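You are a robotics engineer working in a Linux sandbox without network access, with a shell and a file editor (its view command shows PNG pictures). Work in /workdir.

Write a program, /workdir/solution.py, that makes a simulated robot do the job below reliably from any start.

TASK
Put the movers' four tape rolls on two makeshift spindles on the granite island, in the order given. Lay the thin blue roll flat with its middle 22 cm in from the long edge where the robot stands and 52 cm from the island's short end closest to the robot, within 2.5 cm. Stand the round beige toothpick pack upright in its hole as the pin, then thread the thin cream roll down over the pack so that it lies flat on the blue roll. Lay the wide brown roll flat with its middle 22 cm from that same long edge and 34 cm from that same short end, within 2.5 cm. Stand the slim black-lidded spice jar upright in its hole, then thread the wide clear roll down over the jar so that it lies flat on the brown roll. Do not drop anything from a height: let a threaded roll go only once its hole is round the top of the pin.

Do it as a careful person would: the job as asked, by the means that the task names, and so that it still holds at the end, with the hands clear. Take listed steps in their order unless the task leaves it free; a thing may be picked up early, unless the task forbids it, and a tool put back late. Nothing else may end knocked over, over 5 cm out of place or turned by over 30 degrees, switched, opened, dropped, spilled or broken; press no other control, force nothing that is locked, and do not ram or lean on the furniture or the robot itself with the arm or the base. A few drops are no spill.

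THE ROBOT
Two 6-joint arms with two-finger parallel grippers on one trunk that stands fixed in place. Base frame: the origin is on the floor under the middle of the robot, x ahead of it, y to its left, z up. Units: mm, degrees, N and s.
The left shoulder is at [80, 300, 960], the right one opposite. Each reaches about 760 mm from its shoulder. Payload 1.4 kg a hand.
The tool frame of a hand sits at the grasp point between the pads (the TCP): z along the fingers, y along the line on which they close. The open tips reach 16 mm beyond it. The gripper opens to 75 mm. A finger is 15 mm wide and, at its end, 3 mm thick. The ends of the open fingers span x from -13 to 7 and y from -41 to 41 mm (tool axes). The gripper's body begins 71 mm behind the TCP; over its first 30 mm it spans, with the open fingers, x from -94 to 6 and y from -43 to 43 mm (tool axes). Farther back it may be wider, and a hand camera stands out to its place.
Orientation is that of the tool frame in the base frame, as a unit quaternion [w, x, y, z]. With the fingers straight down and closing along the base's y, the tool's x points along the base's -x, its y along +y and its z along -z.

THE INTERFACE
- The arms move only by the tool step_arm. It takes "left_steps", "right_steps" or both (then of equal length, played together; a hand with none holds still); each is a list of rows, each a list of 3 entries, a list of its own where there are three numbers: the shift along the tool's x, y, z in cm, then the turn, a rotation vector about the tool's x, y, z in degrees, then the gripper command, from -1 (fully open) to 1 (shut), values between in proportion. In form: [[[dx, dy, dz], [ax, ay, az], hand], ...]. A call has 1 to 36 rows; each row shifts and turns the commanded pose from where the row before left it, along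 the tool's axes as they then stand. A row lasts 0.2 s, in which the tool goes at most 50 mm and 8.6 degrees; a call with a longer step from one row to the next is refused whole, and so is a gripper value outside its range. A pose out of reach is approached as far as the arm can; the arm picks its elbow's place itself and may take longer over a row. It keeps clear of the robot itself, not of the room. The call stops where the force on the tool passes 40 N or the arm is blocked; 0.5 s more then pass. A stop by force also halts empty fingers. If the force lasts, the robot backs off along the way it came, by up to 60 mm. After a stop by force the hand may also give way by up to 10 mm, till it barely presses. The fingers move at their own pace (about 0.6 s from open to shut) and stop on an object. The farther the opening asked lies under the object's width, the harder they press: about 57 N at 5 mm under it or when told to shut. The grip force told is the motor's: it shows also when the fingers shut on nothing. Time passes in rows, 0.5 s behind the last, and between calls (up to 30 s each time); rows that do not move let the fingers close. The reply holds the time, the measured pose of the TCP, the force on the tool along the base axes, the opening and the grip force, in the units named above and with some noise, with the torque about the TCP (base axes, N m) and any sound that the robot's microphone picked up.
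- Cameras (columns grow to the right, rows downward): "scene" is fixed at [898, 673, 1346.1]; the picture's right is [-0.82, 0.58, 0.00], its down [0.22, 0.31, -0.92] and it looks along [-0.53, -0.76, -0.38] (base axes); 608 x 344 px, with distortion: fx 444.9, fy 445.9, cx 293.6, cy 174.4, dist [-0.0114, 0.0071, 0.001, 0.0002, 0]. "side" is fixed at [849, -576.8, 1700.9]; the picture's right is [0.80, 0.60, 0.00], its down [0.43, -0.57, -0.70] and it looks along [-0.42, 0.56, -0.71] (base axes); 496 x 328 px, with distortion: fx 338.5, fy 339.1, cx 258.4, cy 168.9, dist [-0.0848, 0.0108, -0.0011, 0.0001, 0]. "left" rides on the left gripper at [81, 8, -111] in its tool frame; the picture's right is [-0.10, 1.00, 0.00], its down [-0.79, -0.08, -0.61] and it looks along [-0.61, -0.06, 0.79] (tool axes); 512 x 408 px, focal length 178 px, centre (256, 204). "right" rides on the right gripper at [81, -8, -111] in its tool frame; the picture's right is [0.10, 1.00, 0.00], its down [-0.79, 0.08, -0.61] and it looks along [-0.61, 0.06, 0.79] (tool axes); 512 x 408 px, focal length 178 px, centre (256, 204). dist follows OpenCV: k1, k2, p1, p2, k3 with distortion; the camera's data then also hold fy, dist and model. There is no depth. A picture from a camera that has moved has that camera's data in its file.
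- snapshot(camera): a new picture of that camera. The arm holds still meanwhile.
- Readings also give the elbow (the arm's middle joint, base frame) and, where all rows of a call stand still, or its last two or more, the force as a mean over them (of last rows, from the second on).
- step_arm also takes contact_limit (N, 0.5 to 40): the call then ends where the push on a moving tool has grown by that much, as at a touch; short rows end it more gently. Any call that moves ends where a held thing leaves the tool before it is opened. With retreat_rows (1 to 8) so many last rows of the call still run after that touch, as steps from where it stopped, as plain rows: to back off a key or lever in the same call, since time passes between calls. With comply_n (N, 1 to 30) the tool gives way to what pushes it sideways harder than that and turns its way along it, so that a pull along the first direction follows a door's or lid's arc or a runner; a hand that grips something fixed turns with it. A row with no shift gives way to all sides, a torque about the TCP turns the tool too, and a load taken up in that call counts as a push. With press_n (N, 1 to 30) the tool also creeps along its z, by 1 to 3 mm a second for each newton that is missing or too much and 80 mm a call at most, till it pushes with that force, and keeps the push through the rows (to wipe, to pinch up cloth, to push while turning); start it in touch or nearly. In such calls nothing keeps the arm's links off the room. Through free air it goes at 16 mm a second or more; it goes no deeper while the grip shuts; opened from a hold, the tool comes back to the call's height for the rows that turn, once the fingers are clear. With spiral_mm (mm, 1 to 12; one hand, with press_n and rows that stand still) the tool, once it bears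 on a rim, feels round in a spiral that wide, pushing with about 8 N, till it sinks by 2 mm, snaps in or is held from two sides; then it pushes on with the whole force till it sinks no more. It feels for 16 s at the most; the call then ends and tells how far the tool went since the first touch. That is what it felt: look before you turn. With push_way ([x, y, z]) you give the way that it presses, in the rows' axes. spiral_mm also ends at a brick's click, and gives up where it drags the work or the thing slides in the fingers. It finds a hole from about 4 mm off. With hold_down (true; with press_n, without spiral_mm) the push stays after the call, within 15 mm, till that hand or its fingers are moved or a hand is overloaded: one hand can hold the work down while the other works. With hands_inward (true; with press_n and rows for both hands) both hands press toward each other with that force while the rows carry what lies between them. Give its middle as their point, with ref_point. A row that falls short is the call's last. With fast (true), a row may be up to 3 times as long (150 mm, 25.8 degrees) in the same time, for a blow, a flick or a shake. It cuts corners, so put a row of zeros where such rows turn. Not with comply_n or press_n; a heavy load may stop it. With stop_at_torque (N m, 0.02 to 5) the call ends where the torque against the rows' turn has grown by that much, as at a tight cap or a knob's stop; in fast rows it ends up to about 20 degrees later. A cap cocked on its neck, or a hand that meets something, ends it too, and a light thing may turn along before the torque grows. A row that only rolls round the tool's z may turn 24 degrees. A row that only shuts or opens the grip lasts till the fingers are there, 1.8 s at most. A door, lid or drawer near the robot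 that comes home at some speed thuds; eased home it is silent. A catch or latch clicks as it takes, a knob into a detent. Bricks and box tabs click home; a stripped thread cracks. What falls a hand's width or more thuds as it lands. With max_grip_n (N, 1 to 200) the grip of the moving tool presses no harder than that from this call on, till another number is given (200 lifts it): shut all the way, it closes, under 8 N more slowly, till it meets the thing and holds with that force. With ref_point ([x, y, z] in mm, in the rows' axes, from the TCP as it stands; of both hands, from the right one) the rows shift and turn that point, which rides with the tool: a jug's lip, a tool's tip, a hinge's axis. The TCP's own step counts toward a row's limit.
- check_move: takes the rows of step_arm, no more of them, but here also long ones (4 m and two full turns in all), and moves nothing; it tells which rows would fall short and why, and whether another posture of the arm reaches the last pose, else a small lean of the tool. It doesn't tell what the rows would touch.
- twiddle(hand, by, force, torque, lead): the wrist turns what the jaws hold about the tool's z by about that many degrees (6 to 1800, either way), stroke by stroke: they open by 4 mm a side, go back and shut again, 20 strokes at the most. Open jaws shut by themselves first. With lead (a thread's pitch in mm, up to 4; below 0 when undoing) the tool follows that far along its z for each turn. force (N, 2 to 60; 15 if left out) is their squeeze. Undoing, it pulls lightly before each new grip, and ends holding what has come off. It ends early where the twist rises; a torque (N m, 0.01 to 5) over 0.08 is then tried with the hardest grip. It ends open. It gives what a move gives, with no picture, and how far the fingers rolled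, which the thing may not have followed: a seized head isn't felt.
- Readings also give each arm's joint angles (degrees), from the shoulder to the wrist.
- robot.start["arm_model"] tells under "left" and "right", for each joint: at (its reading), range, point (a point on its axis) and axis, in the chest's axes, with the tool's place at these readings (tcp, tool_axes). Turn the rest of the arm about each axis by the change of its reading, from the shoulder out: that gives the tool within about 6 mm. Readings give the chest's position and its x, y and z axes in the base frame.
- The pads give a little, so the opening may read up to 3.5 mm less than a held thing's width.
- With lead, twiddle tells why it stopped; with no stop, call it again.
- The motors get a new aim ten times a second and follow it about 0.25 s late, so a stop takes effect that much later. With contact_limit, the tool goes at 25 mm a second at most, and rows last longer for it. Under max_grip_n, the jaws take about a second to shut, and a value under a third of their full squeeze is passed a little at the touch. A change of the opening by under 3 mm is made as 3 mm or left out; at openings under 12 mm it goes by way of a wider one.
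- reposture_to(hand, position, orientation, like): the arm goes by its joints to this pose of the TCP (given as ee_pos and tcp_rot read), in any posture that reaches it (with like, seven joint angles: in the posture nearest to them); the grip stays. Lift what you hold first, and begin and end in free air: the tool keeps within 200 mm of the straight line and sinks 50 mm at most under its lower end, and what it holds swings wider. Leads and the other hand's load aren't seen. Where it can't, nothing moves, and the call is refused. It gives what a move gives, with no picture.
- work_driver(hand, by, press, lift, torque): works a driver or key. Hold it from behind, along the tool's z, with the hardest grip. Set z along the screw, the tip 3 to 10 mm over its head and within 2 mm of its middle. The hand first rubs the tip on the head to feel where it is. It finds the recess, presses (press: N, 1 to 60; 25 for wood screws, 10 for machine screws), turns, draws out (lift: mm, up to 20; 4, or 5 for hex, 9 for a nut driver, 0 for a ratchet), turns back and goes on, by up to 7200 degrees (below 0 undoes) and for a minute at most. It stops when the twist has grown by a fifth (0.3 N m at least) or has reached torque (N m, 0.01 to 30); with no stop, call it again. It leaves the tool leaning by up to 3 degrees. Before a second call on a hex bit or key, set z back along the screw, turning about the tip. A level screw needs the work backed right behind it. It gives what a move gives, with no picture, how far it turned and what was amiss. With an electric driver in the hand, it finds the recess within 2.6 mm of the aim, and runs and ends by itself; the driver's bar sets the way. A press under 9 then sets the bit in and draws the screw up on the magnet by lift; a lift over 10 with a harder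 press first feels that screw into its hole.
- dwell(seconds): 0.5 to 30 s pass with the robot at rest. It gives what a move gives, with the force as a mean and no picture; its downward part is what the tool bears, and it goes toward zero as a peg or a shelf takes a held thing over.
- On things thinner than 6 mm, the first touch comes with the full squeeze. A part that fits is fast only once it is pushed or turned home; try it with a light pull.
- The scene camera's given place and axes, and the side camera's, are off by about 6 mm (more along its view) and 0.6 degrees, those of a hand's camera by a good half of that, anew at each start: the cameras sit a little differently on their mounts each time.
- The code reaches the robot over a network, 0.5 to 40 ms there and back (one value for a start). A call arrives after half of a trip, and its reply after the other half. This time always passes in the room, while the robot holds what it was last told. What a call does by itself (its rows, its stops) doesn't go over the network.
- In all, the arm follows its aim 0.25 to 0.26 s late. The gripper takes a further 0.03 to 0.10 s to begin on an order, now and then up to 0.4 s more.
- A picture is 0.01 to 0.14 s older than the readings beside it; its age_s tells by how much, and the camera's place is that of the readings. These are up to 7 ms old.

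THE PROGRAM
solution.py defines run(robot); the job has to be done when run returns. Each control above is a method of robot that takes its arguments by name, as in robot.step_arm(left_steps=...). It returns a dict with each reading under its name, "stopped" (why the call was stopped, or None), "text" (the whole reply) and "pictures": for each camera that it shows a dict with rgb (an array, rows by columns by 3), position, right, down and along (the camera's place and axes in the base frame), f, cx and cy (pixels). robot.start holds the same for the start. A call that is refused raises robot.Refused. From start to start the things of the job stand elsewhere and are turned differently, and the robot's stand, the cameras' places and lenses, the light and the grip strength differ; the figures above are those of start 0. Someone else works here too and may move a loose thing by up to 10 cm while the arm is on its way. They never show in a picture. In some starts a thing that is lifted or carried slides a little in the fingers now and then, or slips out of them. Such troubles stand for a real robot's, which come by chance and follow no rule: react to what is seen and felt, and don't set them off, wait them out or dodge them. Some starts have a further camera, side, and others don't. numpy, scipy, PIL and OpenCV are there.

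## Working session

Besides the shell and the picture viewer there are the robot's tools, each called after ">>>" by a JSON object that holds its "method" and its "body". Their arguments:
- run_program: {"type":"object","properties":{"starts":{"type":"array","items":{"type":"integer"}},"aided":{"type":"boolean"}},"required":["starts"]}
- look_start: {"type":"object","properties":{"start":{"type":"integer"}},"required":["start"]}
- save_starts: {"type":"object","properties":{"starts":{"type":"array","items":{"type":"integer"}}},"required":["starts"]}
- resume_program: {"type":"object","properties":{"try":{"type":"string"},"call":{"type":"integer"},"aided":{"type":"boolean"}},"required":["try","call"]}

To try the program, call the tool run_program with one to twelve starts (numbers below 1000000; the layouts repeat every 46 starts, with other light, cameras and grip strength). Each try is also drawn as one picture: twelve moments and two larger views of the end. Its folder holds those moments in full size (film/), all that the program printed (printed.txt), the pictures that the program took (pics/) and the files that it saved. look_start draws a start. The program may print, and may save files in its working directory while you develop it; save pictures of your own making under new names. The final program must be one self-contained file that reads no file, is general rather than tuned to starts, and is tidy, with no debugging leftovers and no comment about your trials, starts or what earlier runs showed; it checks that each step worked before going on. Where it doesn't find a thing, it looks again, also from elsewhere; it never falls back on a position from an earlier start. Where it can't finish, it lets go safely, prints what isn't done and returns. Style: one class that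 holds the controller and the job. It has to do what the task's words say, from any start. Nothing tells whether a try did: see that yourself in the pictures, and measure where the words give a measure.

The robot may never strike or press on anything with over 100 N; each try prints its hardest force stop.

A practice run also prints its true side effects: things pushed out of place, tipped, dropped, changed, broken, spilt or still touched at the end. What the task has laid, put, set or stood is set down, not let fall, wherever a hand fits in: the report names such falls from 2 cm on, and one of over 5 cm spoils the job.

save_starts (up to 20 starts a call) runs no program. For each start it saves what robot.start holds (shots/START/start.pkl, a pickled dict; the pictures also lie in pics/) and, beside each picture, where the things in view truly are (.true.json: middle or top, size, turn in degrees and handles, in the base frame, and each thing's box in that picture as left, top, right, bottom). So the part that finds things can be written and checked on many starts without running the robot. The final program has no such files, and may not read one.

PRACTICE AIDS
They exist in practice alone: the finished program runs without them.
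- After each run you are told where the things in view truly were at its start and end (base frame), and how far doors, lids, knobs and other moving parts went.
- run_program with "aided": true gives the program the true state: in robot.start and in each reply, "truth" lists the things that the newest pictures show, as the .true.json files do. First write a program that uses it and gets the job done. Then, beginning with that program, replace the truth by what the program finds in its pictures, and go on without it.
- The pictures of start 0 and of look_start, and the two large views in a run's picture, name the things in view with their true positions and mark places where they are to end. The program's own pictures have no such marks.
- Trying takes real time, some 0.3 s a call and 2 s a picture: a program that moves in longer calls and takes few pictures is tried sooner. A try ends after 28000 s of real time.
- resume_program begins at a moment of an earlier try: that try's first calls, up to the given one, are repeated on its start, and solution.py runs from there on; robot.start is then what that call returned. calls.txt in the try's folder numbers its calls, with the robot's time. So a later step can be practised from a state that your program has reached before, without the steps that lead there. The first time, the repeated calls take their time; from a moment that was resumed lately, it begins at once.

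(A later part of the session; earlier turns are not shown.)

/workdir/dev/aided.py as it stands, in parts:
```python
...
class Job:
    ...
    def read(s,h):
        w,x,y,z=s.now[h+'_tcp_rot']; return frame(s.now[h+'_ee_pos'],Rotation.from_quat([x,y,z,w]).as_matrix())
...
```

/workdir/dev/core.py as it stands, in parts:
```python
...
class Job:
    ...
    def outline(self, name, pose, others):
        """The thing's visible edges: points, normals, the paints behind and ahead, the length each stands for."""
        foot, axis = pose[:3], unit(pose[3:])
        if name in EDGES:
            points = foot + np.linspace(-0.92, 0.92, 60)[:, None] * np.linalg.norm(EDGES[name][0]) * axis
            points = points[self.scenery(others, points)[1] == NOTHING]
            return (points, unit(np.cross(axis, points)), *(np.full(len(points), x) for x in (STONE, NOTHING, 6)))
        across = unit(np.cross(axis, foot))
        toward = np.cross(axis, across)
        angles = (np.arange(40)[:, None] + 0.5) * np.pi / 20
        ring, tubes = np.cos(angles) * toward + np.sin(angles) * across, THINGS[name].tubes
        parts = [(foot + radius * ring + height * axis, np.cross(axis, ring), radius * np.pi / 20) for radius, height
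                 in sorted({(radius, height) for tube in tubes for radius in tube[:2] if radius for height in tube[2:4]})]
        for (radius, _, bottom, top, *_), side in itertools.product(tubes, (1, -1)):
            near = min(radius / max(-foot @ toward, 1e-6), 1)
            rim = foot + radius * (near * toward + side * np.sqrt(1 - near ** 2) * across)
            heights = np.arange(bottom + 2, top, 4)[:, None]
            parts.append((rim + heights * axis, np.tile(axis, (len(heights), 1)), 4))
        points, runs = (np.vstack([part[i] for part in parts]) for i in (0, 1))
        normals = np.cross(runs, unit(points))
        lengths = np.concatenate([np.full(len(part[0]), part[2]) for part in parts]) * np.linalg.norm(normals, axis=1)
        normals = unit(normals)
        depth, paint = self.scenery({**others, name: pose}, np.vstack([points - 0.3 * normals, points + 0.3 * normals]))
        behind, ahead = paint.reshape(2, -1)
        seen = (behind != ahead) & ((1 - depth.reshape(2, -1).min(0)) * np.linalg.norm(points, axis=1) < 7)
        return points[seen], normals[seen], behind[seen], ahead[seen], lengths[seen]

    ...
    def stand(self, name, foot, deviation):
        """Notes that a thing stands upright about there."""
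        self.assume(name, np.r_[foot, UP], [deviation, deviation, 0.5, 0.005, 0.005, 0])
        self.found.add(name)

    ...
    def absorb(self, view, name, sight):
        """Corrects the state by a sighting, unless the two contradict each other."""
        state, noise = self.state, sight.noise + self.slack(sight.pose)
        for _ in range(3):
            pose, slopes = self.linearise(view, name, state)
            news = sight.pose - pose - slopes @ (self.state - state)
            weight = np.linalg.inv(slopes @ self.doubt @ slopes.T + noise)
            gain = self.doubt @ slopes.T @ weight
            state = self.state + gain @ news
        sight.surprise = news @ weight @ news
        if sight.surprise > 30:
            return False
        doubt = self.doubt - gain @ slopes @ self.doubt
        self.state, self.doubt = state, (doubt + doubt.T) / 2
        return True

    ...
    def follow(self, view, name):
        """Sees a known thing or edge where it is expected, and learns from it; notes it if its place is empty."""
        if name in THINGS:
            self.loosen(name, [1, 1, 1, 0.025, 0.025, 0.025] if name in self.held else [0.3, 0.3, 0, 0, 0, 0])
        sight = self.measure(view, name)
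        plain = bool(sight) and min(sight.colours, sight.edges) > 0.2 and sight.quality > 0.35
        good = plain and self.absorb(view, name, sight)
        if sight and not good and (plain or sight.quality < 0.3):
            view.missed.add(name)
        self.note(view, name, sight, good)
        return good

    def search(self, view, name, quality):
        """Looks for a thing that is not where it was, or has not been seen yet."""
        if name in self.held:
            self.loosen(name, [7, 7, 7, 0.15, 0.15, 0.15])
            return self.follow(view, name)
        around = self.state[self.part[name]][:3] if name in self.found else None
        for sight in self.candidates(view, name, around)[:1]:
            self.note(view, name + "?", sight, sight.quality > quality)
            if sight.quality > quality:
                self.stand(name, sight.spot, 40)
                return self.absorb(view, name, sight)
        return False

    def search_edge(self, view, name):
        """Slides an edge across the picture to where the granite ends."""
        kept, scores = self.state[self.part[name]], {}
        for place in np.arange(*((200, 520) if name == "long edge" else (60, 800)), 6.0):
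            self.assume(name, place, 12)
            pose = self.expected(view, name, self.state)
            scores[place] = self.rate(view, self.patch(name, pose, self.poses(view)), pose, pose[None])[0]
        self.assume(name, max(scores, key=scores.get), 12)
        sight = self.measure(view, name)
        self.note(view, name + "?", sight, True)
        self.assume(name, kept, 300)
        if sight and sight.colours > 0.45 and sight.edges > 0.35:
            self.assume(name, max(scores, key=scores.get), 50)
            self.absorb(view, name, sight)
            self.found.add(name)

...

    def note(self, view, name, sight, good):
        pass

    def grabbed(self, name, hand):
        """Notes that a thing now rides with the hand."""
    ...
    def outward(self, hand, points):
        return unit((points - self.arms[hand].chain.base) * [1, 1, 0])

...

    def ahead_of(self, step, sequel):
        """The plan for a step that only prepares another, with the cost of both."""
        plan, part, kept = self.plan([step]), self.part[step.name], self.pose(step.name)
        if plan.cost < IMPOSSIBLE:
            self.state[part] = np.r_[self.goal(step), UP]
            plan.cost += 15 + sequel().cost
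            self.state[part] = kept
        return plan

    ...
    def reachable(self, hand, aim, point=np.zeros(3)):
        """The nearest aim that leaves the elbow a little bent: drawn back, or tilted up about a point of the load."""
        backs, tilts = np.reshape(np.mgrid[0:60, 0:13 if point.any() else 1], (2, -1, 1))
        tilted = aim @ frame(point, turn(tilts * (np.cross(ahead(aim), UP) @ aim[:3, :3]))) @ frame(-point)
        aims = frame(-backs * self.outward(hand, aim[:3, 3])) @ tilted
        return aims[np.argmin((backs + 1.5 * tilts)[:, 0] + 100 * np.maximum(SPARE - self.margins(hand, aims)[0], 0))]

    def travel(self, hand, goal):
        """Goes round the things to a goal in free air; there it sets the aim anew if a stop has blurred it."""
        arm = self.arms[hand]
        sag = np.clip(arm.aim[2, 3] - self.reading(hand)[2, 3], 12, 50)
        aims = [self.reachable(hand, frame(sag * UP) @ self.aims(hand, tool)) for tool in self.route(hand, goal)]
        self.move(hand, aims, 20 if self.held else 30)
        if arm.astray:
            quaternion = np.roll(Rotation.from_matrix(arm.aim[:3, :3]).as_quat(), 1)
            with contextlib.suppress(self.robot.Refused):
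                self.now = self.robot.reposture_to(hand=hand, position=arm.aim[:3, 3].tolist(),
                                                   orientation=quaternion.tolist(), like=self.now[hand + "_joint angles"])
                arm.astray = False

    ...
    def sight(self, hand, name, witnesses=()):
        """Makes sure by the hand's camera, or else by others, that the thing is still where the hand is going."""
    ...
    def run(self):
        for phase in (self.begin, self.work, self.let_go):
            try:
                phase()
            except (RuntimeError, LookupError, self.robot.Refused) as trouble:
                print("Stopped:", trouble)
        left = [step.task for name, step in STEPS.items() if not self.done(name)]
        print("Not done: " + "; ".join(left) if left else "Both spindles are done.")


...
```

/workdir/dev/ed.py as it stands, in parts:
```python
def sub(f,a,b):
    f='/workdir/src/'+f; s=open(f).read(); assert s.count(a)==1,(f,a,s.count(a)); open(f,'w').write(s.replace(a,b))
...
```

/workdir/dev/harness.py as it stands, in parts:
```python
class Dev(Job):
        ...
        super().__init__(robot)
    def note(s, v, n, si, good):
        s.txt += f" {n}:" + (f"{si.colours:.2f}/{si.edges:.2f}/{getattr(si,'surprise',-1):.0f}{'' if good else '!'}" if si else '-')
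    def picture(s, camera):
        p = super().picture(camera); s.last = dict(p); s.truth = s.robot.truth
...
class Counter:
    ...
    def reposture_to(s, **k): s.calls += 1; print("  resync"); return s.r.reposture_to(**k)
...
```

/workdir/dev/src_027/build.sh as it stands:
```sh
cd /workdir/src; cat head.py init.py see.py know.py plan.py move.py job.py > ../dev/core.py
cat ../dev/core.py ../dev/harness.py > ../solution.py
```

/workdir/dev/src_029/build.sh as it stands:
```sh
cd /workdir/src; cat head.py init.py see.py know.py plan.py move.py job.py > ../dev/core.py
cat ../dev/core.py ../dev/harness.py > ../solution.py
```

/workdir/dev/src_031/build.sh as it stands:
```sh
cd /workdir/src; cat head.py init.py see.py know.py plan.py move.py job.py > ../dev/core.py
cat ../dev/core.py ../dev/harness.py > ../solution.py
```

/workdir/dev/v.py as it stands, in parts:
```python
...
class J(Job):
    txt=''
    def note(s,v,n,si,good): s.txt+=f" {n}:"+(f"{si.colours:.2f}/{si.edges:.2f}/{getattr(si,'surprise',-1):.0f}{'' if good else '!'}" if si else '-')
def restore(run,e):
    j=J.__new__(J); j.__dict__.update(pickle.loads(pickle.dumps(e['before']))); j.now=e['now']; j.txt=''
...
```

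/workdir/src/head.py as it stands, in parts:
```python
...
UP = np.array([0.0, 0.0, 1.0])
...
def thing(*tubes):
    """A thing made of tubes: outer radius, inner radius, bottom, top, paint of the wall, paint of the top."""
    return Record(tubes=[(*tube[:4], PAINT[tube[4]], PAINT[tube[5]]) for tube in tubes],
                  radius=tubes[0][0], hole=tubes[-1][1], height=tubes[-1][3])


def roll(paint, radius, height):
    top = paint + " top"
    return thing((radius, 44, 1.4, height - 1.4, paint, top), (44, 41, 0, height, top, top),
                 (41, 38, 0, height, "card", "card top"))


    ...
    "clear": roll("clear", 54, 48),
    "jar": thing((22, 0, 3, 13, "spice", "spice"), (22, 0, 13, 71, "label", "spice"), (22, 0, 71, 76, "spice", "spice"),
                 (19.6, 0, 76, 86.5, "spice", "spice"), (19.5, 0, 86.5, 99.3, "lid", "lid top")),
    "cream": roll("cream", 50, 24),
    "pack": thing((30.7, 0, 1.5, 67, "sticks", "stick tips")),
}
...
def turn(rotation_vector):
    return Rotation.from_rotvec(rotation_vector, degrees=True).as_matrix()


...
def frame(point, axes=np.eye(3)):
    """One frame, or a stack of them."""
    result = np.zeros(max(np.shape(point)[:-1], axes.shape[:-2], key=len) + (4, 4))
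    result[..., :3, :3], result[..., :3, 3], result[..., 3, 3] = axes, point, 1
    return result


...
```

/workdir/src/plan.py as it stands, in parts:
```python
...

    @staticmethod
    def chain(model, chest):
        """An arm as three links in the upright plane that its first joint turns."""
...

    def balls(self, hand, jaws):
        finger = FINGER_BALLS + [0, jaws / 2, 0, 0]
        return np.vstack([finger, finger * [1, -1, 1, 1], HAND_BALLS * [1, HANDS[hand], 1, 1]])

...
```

>>> {"method": "run_program", "body": {"starts": [145,191,237,283,199,245], "aided": true}}

```text
start 145: the program ran to its end; ended at 535 s after 530 calls; force stops 0; side effects: none; picture: runs/035_start145/film.png
truly, at the start (base frame, mm): masking tape roll middle [502.0, -157.0, 926.0], turned 6.0 degrees; near corner of the island top [540.0, 0.0, 914.0], turned -90.0 degrees; toothpick pack middle [700.0, -116.0, 947.0], turned -90.0 degrees; masking tape roll middle [614.0, -304.0, 926.0], turned -146.0 degrees; packing tape roll middle [598.0, 192.0, 938.0], turned -91.0 degrees; paprika jar middle [829.0, 267.0, 964.0], turned -116.0 degrees; packing tape roll middle [620.0, 314.0, 938.0], turned -90.0 degrees; cutlery top drawer middle [599.0, 90.0, 769.0], slid to 0.0 (shut 0.0, open 430.0); toddler drawer middle [597.0, -610.0, 768.0], slid to 0.0 (shut 0.0, open 430.0)
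truly, at the end (base frame, mm): masking tape roll middle [602.0, -89.0, 926.0], turned 4.0 degrees; near corner of the island top [540.0, 0.0, 914.0], turned -90.0 degrees; toothpick pack middle [604.0, -92.0, 947.0], turned -90.0 degrees; masking tape roll middle [600.0, -88.0, 950.0], turned -123.0 degrees; packing tape roll middle [604.0, 85.0, 938.0], turned -101.0 degrees; paprika jar middle [606.0, 87.0, 964.0], turned -137.0 degrees; packing tape roll middle [607.0, 84.0, 986.0], turned -107.0 degrees; drinking glass middle [720.0, -500.0, 969.0], turned -90.0 degrees
truly, parts that move: cutlery top drawer slides from 0 (shut) to 430 (open) mm: 0 at the start, 0 to 0 on the way, 0 at the end; toddler drawer slides from 0 (shut) to 430 (open) mm: 0 at the start, 0 to 0 on the way, 0 at the end; wipes tub lid turns from 0 (shut) to 110 (open) degrees: -0 at the start, -0 to -0 on the way, -0 at the end; cutlery second drawer slides from 0 (shut) to 430 (open) mm: 0 at the start, 0 to 0 on the way, 0 at the end
Setback: the pack is not where it was
PICK clear left cost 67 
  REPLY 257 {'stopped': None, 'clock': 260.9, 'left hand out of reach, approached as far as the arm can': "row 1 (row 1: the arm can't take that pose from this posture; short by 0.0 mm and 4.0 degrees)"}
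PICK clear left cost 42 
PICK clear left cost 40 
  REPLY 514 {'stopped': None, 'clock': 519.1, 'left hand out of reach, approached as far as the arm can': "row 1 (row 1: the arm can't take that pose from this posture; short by 0.0 mm and 4.0 degrees)"}
Both spindles are done.
VERDICT mask(2,1,12) mask(0,2,36) toot(4,-2,33) pack(4,-5,24) pack(7,-6,72) papr(6,-3,50)

start 191: the program ran to its end; ended at 524 s after 514 calls; force stops 0; side effects: none; picture: runs/035_start191/film.png
truly, at the start (base frame, mm): masking tape roll middle [502.0, -157.0, 926.0], turned 6.0 degrees; near corner of the island top [540.0, 0.0, 914.0], turned -90.0 degrees; toothpick pack middle [700.0, -116.0, 947.0], turned -90.0 degrees; masking tape roll middle [614.0, -304.0, 926.0], turned -146.0 degrees; packing tape roll middle [598.0, 192.0, 938.0], turned -91.0 degrees; paprika jar middle [829.0, 267.0, 964.0], turned -116.0 degrees; packing tape roll middle [620.0, 314.0, 938.0], turned -90.0 degrees; cutlery top drawer middle [599.0, 90.0, 769.0], slid to 0.0 (shut 0.0, open 430.0); toddler drawer middle [597.0, -610.0, 768.0], slid to 0.0 (shut 0.0, open 430.0)
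truly, at the end (base frame, mm): masking tape roll middle [602.0, -90.0, 926.0], turned 14.0 degrees; near corner of the island top [540.0, 0.0, 914.0], turned -90.0 degrees; toothpick pack middle [604.0, -94.0, 947.0], turned -86.0 degrees; masking tape roll middle [605.0, -91.0, 950.0], turned -121.0 degrees; packing tape roll middle [601.0, 85.0, 938.0], turned -101.0 degrees; paprika jar middle [601.0, 86.0, 964.0], turned -135.0 degrees; packing tape roll middle [597.0, 84.0, 986.0], turned -126.0 degrees; drinking glass middle [720.0, -500.0, 969.0], turned -90.0 degrees
truly, parts that move: cutlery top drawer slides from 0 (shut) to 430 (open) mm: 0 at the start, 0 to 0 on the way, 0 at the end; toddler drawer slides from 0 (shut) to 430 (open) mm: 0 at the start, 0 to 0 on the way, 0 at the end; cutlery second drawer slides from 0 (shut) to 430 (open) mm: 0 at the start, 0 to 0 on the way, 0 at the end; wipes tub lid turns from 0 (shut) to 110 (open) degrees: -0 at the start, -0 to -0 on the way, -0 at the end
Setback: the blue is not where it was
PICK clear left cost 67 
  REPLY 244 {'stopped': None, 'clock': 249.1, 'left hand out of reach, approached as far as the arm can': "row 1 (row 1: the arm can't take that pose from this posture; short by 0.0 mm and 4.0 degrees)"}
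PICK clear left cost 40 
PICK clear left cost 39 
  REPLY 401 {'stopped': None, 'clock': 410.7, 'left hand out of reach, approached as far as the arm can': "row 1 (row 1: the arm can't take that pose from this posture; short by 0.0 mm and 4.0 degrees)"}
  REPLY 503 {'stopped': None, 'clock': 513.1, 'left hand out of reach, approached as far as the arm can': "row 1 (row 1: the arm can't take that pose from this posture; short by 0.0 mm and 4.0 degrees)"}
Both spindles are done.
VERDICT mask(2,0,12) mask(5,-1,36) toot(4,-4,33) pack(1,-5,24) pack(-3,-6,72) papr(1,-4,50)

start 237: the program ran to its end; ended at 511 s after 500 calls; force stops 0; side effects: none; picture: runs/035_start237/film.png
truly, at the start (base frame, mm): masking tape roll middle [502.0, -157.0, 926.0], turned 6.0 degrees; near corner of the island top [540.0, 0.0, 914.0], turned -90.0 degrees; toothpick pack middle [700.0, -116.0, 947.0], turned -90.0 degrees; masking tape roll middle [614.0, -304.0, 926.0], turned -146.0 degrees; packing tape roll middle [598.0, 192.0, 938.0], turned -91.0 degrees; paprika jar middle [829.0, 267.0, 964.0], turned -116.0 degrees; packing tape roll middle [620.0, 314.0, 938.0], turned -90.0 degrees; cutlery top drawer middle [599.0, 90.0, 769.0], slid to 0.0 (shut 0.0, open 430.0); toddler drawer middle [597.0, -610.0, 768.0], slid to 0.0 (shut 0.0, open 430.0)
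truly, at the end (base frame, mm): masking tape roll middle [601.0, -93.0, 926.0], turned 16.0 degrees; near corner of the island top [540.0, 0.0, 914.0], turned -90.0 degrees; toothpick pack middle [599.0, -94.0, 947.0], turned -96.0 degrees; masking tape roll middle [598.0, -89.0, 950.0], turned -124.0 degrees; packing tape roll middle [602.0, 84.0, 938.0], turned -103.0 degrees; paprika jar middle [603.0, 84.0, 964.0], turned -137.0 degrees; packing tape roll middle [607.0, 87.0, 986.0], turned -94.0 degrees; drinking glass middle [720.0, -500.0, 969.0], turned -90.0 degrees
truly, parts that move: cutlery top drawer slides from 0 (shut) to 430 (open) mm: 0 at the start, 0 to 0 on the way, 0 at the end; toddler drawer slides from 0 (shut) to 430 (open) mm: 0 at the start, 0 to 0 on the way, 0 at the end; cutlery second drawer slides from 0 (shut) to 430 (open) mm: 0 at the start, 0 to 0 on the way, 0 at the end; wipes tub lid turns from 0 (shut) to 110 (open) degrees: -0 at the start, -0 to -0 on the way, -0 at the end
Setback: the blue is not where it was
  REPLY 196 {'stopped': None, 'clock': 199.7, 'left hand out of reach, approached as far as the arm can': "row 1 (row 1: the arm can't take that pose from this posture; short by 0.0 mm and 3.0 degrees)"}
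PICK clear left cost 67 
  REPLY 243 {'stopped': None, 'clock': 247.4, 'left hand out of reach, approached as far as the arm can': "row 1 (row 1: the arm can't take that pose from this posture; short by 0.0 mm and 5.0 degrees)"}
PICK clear left cost 41 
PICK clear left cost 40 
Both spindles are done.
VERDICT mask(1,-3,12) mask(-2,1,36) toot(-1,-4,33) pack(2,-6,24) pack(7,-3,72) papr(3,-6,50)

start 283: the program ran to its end; ended at 526 s after 517 calls; force stops 0; side effects: none; picture: runs/035_start283/film.png
truly, at the start (base frame, mm): masking tape roll middle [502.0, -157.0, 926.0], turned 6.0 degrees; near corner of the island top [540.0, 0.0, 914.0], turned -90.0 degrees; toothpick pack middle [700.0, -116.0, 947.0], turned -90.0 degrees; masking tape roll middle [614.0, -304.0, 926.0], turned -146.0 degrees; packing tape roll middle [598.0, 192.0, 938.0], turned -91.0 degrees; paprika jar middle [829.0, 267.0, 964.0], turned -116.0 degrees; packing tape roll middle [620.0, 314.0, 938.0], turned -90.0 degrees; cutlery top drawer middle [599.0, 90.0, 769.0], slid to 0.0 (shut 0.0, open 430.0); toddler drawer middle [597.0, -610.0, 768.0], slid to 0.0 (shut 0.0, open 430.0)
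truly, at the end (base frame, mm): masking tape roll middle [600.0, -89.0, 926.0], turned 7.0 degrees; near corner of the island top [540.0, 0.0, 914.0], turned -90.0 degrees; toothpick pack middle [601.0, -90.0, 947.0], turned -96.0 degrees; masking tape roll middle [598.0, -88.0, 950.0], turned -124.0 degrees; packing tape roll middle [595.0, 91.0, 938.0], turned -110.0 degrees; paprika jar middle [597.0, 92.0, 964.0], turned -137.0 degrees; packing tape roll middle [599.0, 96.0, 986.0], turned -107.0 degrees; drinking glass middle [720.0, -500.0, 969.0], turned -90.0 degrees
truly, parts that move: cutlery top drawer slides from 0 (shut) to 430 (open) mm: 0 at the start, 0 to 0 on the way, 0 at the end; toddler drawer slides from 0 (shut) to 430 (open) mm: 0 at the start, 0 to 0 on the way, 0 at the end; wipes tub lid turns from 0 (shut) to 110 (open) degrees: -0 at the start, -0 to -0 on the way, -0 at the end; cutlery second drawer slides from 0 (shut) to 430 (open) mm: 0 at the start, 0 to 0 on the way, 0 at the end
  REPLY 184 {'stopped': None, 'clock': 187.5, 'left hand out of reach, approached as far as the arm can': "row 1 (row 1: the arm can't take that pose from this posture; short by 0.0 mm and 3.0 degrees)"}
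PICK clear left cost 87 
  REPLY 232 {'stopped': None, 'clock': 235.2, 'left hand out of reach, approached as far as the arm can': "row 1 (row 1: the arm can't take that pose from this posture; short by 0.0 mm and 3.0 degrees)"}
PICK clear left cost 61 
PICK clear left cost 39 
  REPLY 402 {'stopped': None, 'clock': 409.8, 'left hand out of reach, approached as far as the arm can': "row 1 (row 1: the arm can't take that pose from this posture; short by 0.0 mm and 4.0 degrees)"}
Both spindles are done.
VERDICT mask(0,1,12) mask(-2,2,36) toot(1,0,33) pack(-5,1,24) pack(-1,6,72) papr(-3,2,50)

start 199: the program ran to its end; ended at 581 s after 571 calls; force stops 0; side effects: none; picture: runs/035_start199/film.png
truly, at the start (base frame, mm): masking tape roll middle [424.0, -304.0, 926.0], turned -177.0 degrees; near corner of the island top [540.0, -200.0, 914.0], turned -90.0 degrees; toothpick pack middle [700.0, -299.0, 947.0], turned -90.0 degrees; masking tape roll middle [582.0, -420.0, 926.0], turned 114.0 degrees; packing tape roll middle [447.0, 59.0, 938.0], turned -141.0 degrees; paprika jar middle [808.0, 113.0, 964.0], turned 86.0 degrees; packing tape roll middle [620.0, 131.0, 938.0], turned -90.0 degrees
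truly, at the end (base frame, mm): masking tape roll middle [603.0, -293.0, 926.0], turned -171.0 degrees; near corner of the island top [540.0, -200.0, 914.0], turned -90.0 degrees; toothpick pack middle [605.0, -294.0, 947.0], turned -91.0 degrees; masking tape roll middle [604.0, -290.0, 950.0], turned 92.0 degrees; packing tape roll middle [603.0, -118.0, 938.0], turned -167.0 degrees; paprika jar middle [608.0, -127.0, 964.0], turned 60.0 degrees; packing tape roll middle [613.0, -123.0, 986.0], turned -93.0 degrees
truly, parts that move: cutlery top drawer slides from 0 (shut) to 430 (open) mm: 0 at the start, 0 to 0 on the way, 0 at the end; cutlery second drawer slides from 0 (shut) to 430 (open) mm: 0 at the start, 0 to 0 on the way, 0 at the end; toddler drawer slides from 0 (shut) to 430 (open) mm: 0 at the start, 0 to 0 on the way, 0 at the end
PICK clear left cost 111
PICK clear right cost 86
PICK clear left cost 62 
PICK clear right cost 44
Both spindles are done.
VERDICT mask(3,-3,12) mask(4,0,36) toot(5,-4,33) pack(3,-8,24) pack(13,-13,72) papr(8,-17,50)

start 245: the program ran to its end; ended at 591 s after 580 calls; force stops 0; side effects: none; picture: runs/035_start245/film.png
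truly, at the start (base frame, mm): masking tape roll middle [424.0, -304.0, 926.0], turned -177.0 degrees; near corner of the island top [540.0, -200.0, 914.0], turned -90.0 degrees; toothpick pack middle [700.0, -299.0, 947.0], turned -90.0 degrees; masking tape roll middle [582.0, -420.0, 926.0], turned 114.0 degrees; packing tape roll middle [447.0, 59.0, 938.0], turned -141.0 degrees; paprika jar middle [808.0, 113.0, 964.0], turned 86.0 degrees; packing tape roll middle [620.0, 131.0, 938.0], turned -90.0 degrees
truly, at the end (base frame, mm): masking tape roll middle [603.0, -296.0, 926.0], turned -170.0 degrees; near corner of the island top [540.0, -200.0, 914.0], turned -90.0 degrees; toothpick pack middle [605.0, -298.0, 947.0], turned -90.0 degrees; masking tape roll middle [603.0, -294.0, 950.0], turned 89.0 degrees; packing tape roll middle [602.0, -117.0, 938.0], turned -180.0 degrees; paprika jar middle [605.0, -118.0, 964.0], turned 62.0 degrees; packing tape roll middle [606.0, -115.0, 986.0], turned -118.0 degrees
truly, parts that move: cutlery top drawer slides from 0 (shut) to 430 (open) mm: 0 at the start, 0 to 0 on the way, 0 at the end; cutlery second drawer slides from 0 (shut) to 430 (open) mm: 0 at the start, 0 to 0 on the way, 0 at the end; toddler drawer slides from 0 (shut) to 430 (open) mm: 0 at the start, 0 to 0 on the way, 0 at the end
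PICK clear left cost 111
PICK clear right cost 86
PICK clear left cost 65 
PICK clear right cost 44
Both spindles are done.
VERDICT mask(3,-6,12) mask(3,-4,36) toot(5,-8,33) pack(2,-7,24) pack(6,-5,72) papr(5,-8,50)
```

```bash
cd /workdir; cp -r src dev/src_035; for f in runs/035_*/notes.txt; do echo $f; awk '/faces aside/{h=1} h&&/lower:[0-9]*<put/{p=1} p{s=$0; gsub(/ +/," ",s); sub(/\|.*/,"",s); sub(/H\[[^]]*\]/,"",s); sub(/F\[.*/,"",s); print substr(s,1,110)} p&&/LIES/{exit}' $f | tail -n 9; done
```

```text
runs/035_start145/notes.txt
 #56 look left lower:1176<put:1192  clear[ 3.9 -2.8 0.6]t2 
 steer 2 miss[ 0.5 -0.3 1.9] ang 1.1 lag[ 2.4 -0.3 14.8] 
 #57 look left lower:1184<put:1192  clear[ 4.3 -1.5 0.3]t2 
 RELEASE clear [-181. -216.1 4.3] tilt 0.8
 jaws 79 75.1 0.1
 steer 4 miss[ 0. 0.4 -0.5] ang 0.3 lag[-1. 1.1 -6.7] 
 steer 3 miss[-0.1 -0.6 -0.2] ang 0.4 lag[-1.1 1.6 3.1] 
 #58 look left release:1211<release:1320  clear[ 5.9 -2. 0.7]t0 
 LIES clear [-180.7 -216.9 0.7] False
runs/035_start191/notes.txt
 #56 look left lower:1176<put:1192  clear[ 4.1 -0.5 2.2]t2 
 steer 3 miss[ 0.5 -0.1 1.4] ang 0.3 lag[ 3.5 0.5 13.3] 
 #57 look left lower:1184<put:1192  clear[3.5 0.2 1.5]t2 
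 RELEASE clear [-180.8 -216.9 3.5] tilt 1.0
 jaws 79 75.0 0.0
 steer 3 miss[-0.3 -0.8 0.1] ang 0.9 lag[-0.4 1.7 -5.6] 
 steer 2 miss[-0.6 -0.5 -1.6] ang 0.6 lag[-1. 0.6 3.5] 
 #58 look left release:1211<release:1320  clear[ 4. -0.7 1.3]t0 
 LIES clear [-182.2 -217. 1.3] False
runs/035_start199/notes.txt
 #62 look left lower:1176<put:1192  clear[0.8 0.2 1.2]t1 
 steer 4 miss[ 0.1 -0.7 0.9] ang 0.9 lag[ 2.2 -0.1 14.7] 
 #63 look left lower:1184<put:1192  clear[0.2 0.1 2.2]t1 
 RELEASE clear [-166.9 -264.5 4.3] tilt 1.1
 jaws 79 75.0 0.0
 steer 3 miss[-0.1 0.2 1. ] ang 0.6 lag[-0.2 1.6 -8.5] 
 steer 4 miss[-0.4 1. -1.9] ang 0.4 lag[-1.2 -1.2 8. ] 
 #64 look left release:1211<release:1320  clear[ 0.9 -0.1 1.1]t0 
 LIES clear [-169.5 -263. 1.1] False
runs/035_start237/notes.txt
 #55 look left lower:1176<put:1192  clear[1.4 1. 0.6]t2 
 steer 3 miss[0.2 0.3 0.8] ang 0.8 lag[ 2.9 -0. 13.2] 
 #56 look left lower:1184<put:1192  clear[1.8 0.9 0.3]t2 
 RELEASE clear [-184.7 -215.2 2.3] tilt 0.7
 jaws 79 74.9 0.1
 steer 3 miss[-0.8 0.9 -0.4] ang 0.9 lag[-0.5 0.8 -5.7] 
 steer 2 miss[-0.4 -0.1 -0.7] ang 0.6 lag[-2. 0.3 2.3] 
 #57 look left release:1211<release:1320  clear[2.5 0.7 1. ]t0 
 LIES clear [-184.2 -216.6 1. ] False
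runs/035_start245/notes.txt
 #63 look left lower:1176<put:1192  clear[4. 2.2 2. ]t3 
 steer 7 miss[ 0.4 -1.2 1.7] ang 1.2 lag[ 2.3 -0.1 5.8] 
 #64 look left lower:1184<put:1192  clear[3.6 1.4 2.2]t1 
 RELEASE clear [-165.2 -265.8 3.2] tilt 0.9
 jaws 79 75.0 0.1
 steer 3 miss[0.8 0.7 0.7] ang 0.6 lag[ 0.2 0.8 -9.3] 
 steer 5 miss[-1.2 0.6 -0.3] ang 0.4 lag[ 2.5 0.4 11. ] 
 #65 look left release:1211<release:1320  clear[ 6.3 -1.3 0.5]t0 
 LIES clear [-167.7 -265.2 0.5] False
runs/035_start283/notes.txt
 #56 look left lower:1176<put:1192  clear[3. 1. 2.8]t2 
 steer 4 miss[ 0.5 -1.3 1.8] ang 1.2 lag[ 2.1 1. 12.5] 
 #57 look left lower:1184<put:1192  clear[4. 0.7 3.6]t2 
 RELEASE clear [-187.9 -210.5 4.6] tilt 1.1
 jaws 79 75.0 0.1
 steer 3 miss[ 0.4 -0.2 -0.2] ang 0.8 lag[-2.2 1.9 -6. ] 
 steer 3 miss[-0.6 -0.2 0.5] ang 0.6 lag[-2.1 0.6 1.9] 
 #58 look left release:1211<release:1320  clear[ 4.9 -1.1 1. ]t0 
 LIES clear [-189.2 -210.8 1. ] False
```

```bash
cd /workdir/src; export OMP_NUM_THREADS=1; PYTHONPATH=../dev python - <<'E'
from ed import *
sub('know.py','''        self.note(view, name, sight, good)
''','')
sub('know.py','''        for sight in self.candidates(view, name, around)[:1]:
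            self.note(view, name + "?", sight, sight.quality > quality)
            if sight.quality > quality:
                self.stand(name, sight.spot, 40)
                return self.absorb(view, name, sight)
        return False
''','''        sights = self.candidates(view, name, around)
        if not sights or sights[0].quality <= quality:
            return False
        self.stand(name, sights[0].spot, 40)
        return self.absorb(view, name, sights[0])
''')
sub('know.py','''        self.note(view, name + "?", sight, True)
''','')
sub('know.py','''    def note(self, view, name, sight, good):
        pass

''','')
sub('know.py','''        sight.surprise = news @ weight @ news
        if sight.surprise > 30:
''','''        if news @ weight @ news > 30:
''')
import re
s=open('plan.py').read().replace('ahead_of','preparing'); open('plan.py','w').write(s)
sub('../dev/harness.py','''    def note(s, v, n, si, good):
        s.txt += f" {n}:" + (f"{si.colours:.2f}/{si.edges:.2f}/{getattr(si,'surprise',-1):.0f}{'' if good else '!'}" if si else '-')
''','''    def note(s, n, si, good):
        s.txt += f" {n}:" + (f"{si.colours:.2f}/{si.edges:.2f}{'' if good else '!'}" if si else '-')
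    def measure(s, v, n):
        s.si = super().measure(v, n); return s.si
    def candidates(s, *a):
        r = super().candidates(*a); s.note(a[1] + '?', r[0] if r else None, True); return r
    def follow(s, v, n):
        g = super().follow(v, n); s.note(n, s.si, g); s.si = None; return g
''')
sub('../dev/v.py','''    def note(s,v,n,si,good): s.txt+=f" {n}:"+(f"{si.colours:.2f}/{si.edges:.2f}/{getattr(si,'surprise',-1):.0f}{'' if good else '!'}" if si else '-')
''','''    def note(s,n,si,good): s.txt+=f" {n}:"+(f"{si.colours:.2f}/{si.edges:.2f}{'' if good else '!'}" if si else '-')
    def measure(s, v, n):
        s.si = super().measure(v, n); return s.si
    def candidates(s, *a):
        r = super().candidates(*a); s.note(a[1] + '?', r[0] if r else None, True); return r
    def follow(s, v, n):
        g = super().follow(v, n); s.note(n, s.si, g); s.si = None; return g
''')
E
sh build.sh; awk 'length>120{print FILENAME":"FNR": "$0}' head.py init.py see.py know.py plan.py move.py job.py; python -m pyflakes ../dev/core.py; python -m pycodestyle --max-line-length=120 ../dev/core.py | head; python --version
```

```text
see.py:154:                  in sorted({(radius, height) for tube in tubes for radius in tube[:2] if radius for height in tube[2:4]})]
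plan.py:11:                       limits=np.array(model["range"])[joints], wrist=model["tool_axes"] @ (wrist - chest - model["tcp"]))
plan.py:206:         raised = [[frame(up * UP - back * self.outward(hand, end[:3, 3])) @ end for up, back in offsets] for end in ends]
move.py:64:                                                    orientation=quaternion.tolist(), like=self.now[hand + "_joint angles"])
move.py:86:             aim = self.reachable(hand, frame(where(arm.aim) + shift, turn(swing)) @ frame(-where(arm.aim)) @ arm.aim, point)
Python 3.13.15
python3.13: No module named pyflakes
python3.13: No module named pycodestyle
```

```bash
cd /workdir/src; export OMP_NUM_THREADS=1; PYTHONPATH=../dev python - <<'E'
from ed import *
sub('see.py','''        parts = [(foot + radius * ring + height * axis, np.cross(axis, ring), radius * np.pi / 20) for radius, height
                 in sorted({(radius, height) for tube in tubes for radius in tube[:2] if radius for height in tube[2:4]})]
''','''        circles = {(radius, height) for tube in tubes for radius in tube[:2] if radius for height in tube[2:4]}
        parts = [(foot + radius * ring + height * axis, np.cross(axis, ring), radius * np.pi / 20)
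                 for radius, height in sorted(circles)]
''')
sub('plan.py','''                      limits=np.array(model["range"])[joints], wrist=model["tool_axes"] @ (wrist - chest - model["tcp"]))
''','''                      limits=np.array(model["range"])[joints],
                      wrist=model["tool_axes"] @ (wrist - chest - model["tcp"]))
''')
sub('plan.py','''        raised = [[frame(up * UP - back * self.outward(hand, end[:3, 3])) @ end for up, back in offsets] for end in ends]
''','''        raised = [[frame(up * UP - back * self.outward(hand, end[:3, 3])) @ end for up, back in offsets]
                  for end in ends]
''')
sub('move.py','''            quaternion = np.roll(Rotation.from_matrix(arm.aim[:3, :3]).as_quat(), 1)
''','''            quaternion = np.roll(Rotation.from_matrix(arm.aim[:3, :3]).as_quat(), 1).tolist()
''')
sub('move.py','''                self.now = self.robot.reposture_to(hand=hand, position=arm.aim[:3, 3].tolist(),
                                                   orientation=quaternion.tolist(), like=self.now[hand + "_joint angles"])
''','''                self.now = self.robot.reposture_to(hand=hand, position=arm.aim[:3, 3].tolist(), orientation=quaternion,
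                                                   like=self.now[hand + "_joint angles"])
''')
sub('move.py','''            aim = self.reachable(hand, frame(where(arm.aim) + shift, turn(swing)) @ frame(-where(arm.aim)) @ arm.aim, point)
''','''            aim = frame(where(arm.aim) + shift, turn(swing)) @ frame(-where(arm.aim)) @ arm.aim
            aim = self.reachable(hand, aim, point)
''')
sub('job.py','except (RuntimeError, LookupError, self.robot.Refused) as trouble:','except (RuntimeError, LookupError, ValueError, self.robot.Refused) as trouble:')
sub('head.py','''    "jar": thing((22, 0, 3, 13, "spice", "spice"), (22, 0, 13, 71, "label", "spice"), (22, 0, 71, 76, "spice", "spice"),
                 (19.6, 0, 76, 86.5, "spice", "spice"), (19.5, 0, 86.5, 99.3, "lid", "lid top")),
''','''    "jar": thing((22, 0, 3, 13, "spice", "spice"), (22, 0, 13, 71, "label", "spice"),
                 (22, 0, 71, 76, "spice", "spice"), (19.6, 0, 76, 86.5, "spice", "spice"),
                 (19.5, 0, 86.5, 99.3, "lid", "lid top")),
''')
E
sh build.sh; awk 'length>120{print FILENAME":"FNR": "$0}' ../dev/core.py; cd ../dev; python - <<'E'
import ast,re
src=open('core.py').read(); t=ast.parse(src)
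names=[n.name for n in ast.walk(t) if isinstance(n,ast.FunctionDef)]+[x.id for n in t.body if isinstance(n,ast.Assign) for tt in n.targets for x in ast.walk(tt) if isinstance(x,ast.Name)]
print([n for n in names if len(re.findall(r'\b'+n+r'\b',src))<2])
for f in ast.walk(t):
    if isinstance(f,ast.FunctionDef):
        st={n.id for n in ast.walk(f) if isinstance(n,ast.Name) and isinstance(n.ctx,ast.Store)}|{a.arg for a in f.args.args}; ld={n.id for n in ast.walk(f) if isinstance(n,ast.Name) and isinstance(n.ctx,ast.Load)}
        if st-ld-{'_'}: print(f.name,st-ld-{'_'})
E
python reg.py none 0 5 30; python p1.py 7 12
```

```text
['__init__']
balls {'self'}
0  4 [  6. -15.]  
5  14 [1. 7.]  
30  5 [   1. -130.] MISSING {'short end'}
7: blue r38/11 pack r60/14 cream r44/11 brown l41/8 clear^ l41/86 clearHOOK l82/62 clear*[ 460. -130.] l44/38 jar l70/14 clear l53/11 6.6s
12: blue r32/9 pack r58/15 cream r41/9 brown l50/10 jar l76/15 clear l56/22 0.1s
```

```bash
cd /workdir/src; PYTHONPATH=../dev python - <<'E'
from ed import *
sub('plan.py','''    def balls(self, hand, jaws):''','''    @staticmethod
    def balls(hand, jaws):''')
E
sh build.sh; ls ../runs/031_start162; tail -n 3 ../runs/031_start162/calls.txt | cut -c1-200
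```

```text
calls.txt
film
film.png
log.pkl
moves.txt
notes.txt
pics
printed.txt
solution.py
320 317.4 s step_arm
321 317.4 s snapshot
322 317.8 s snapshot
```

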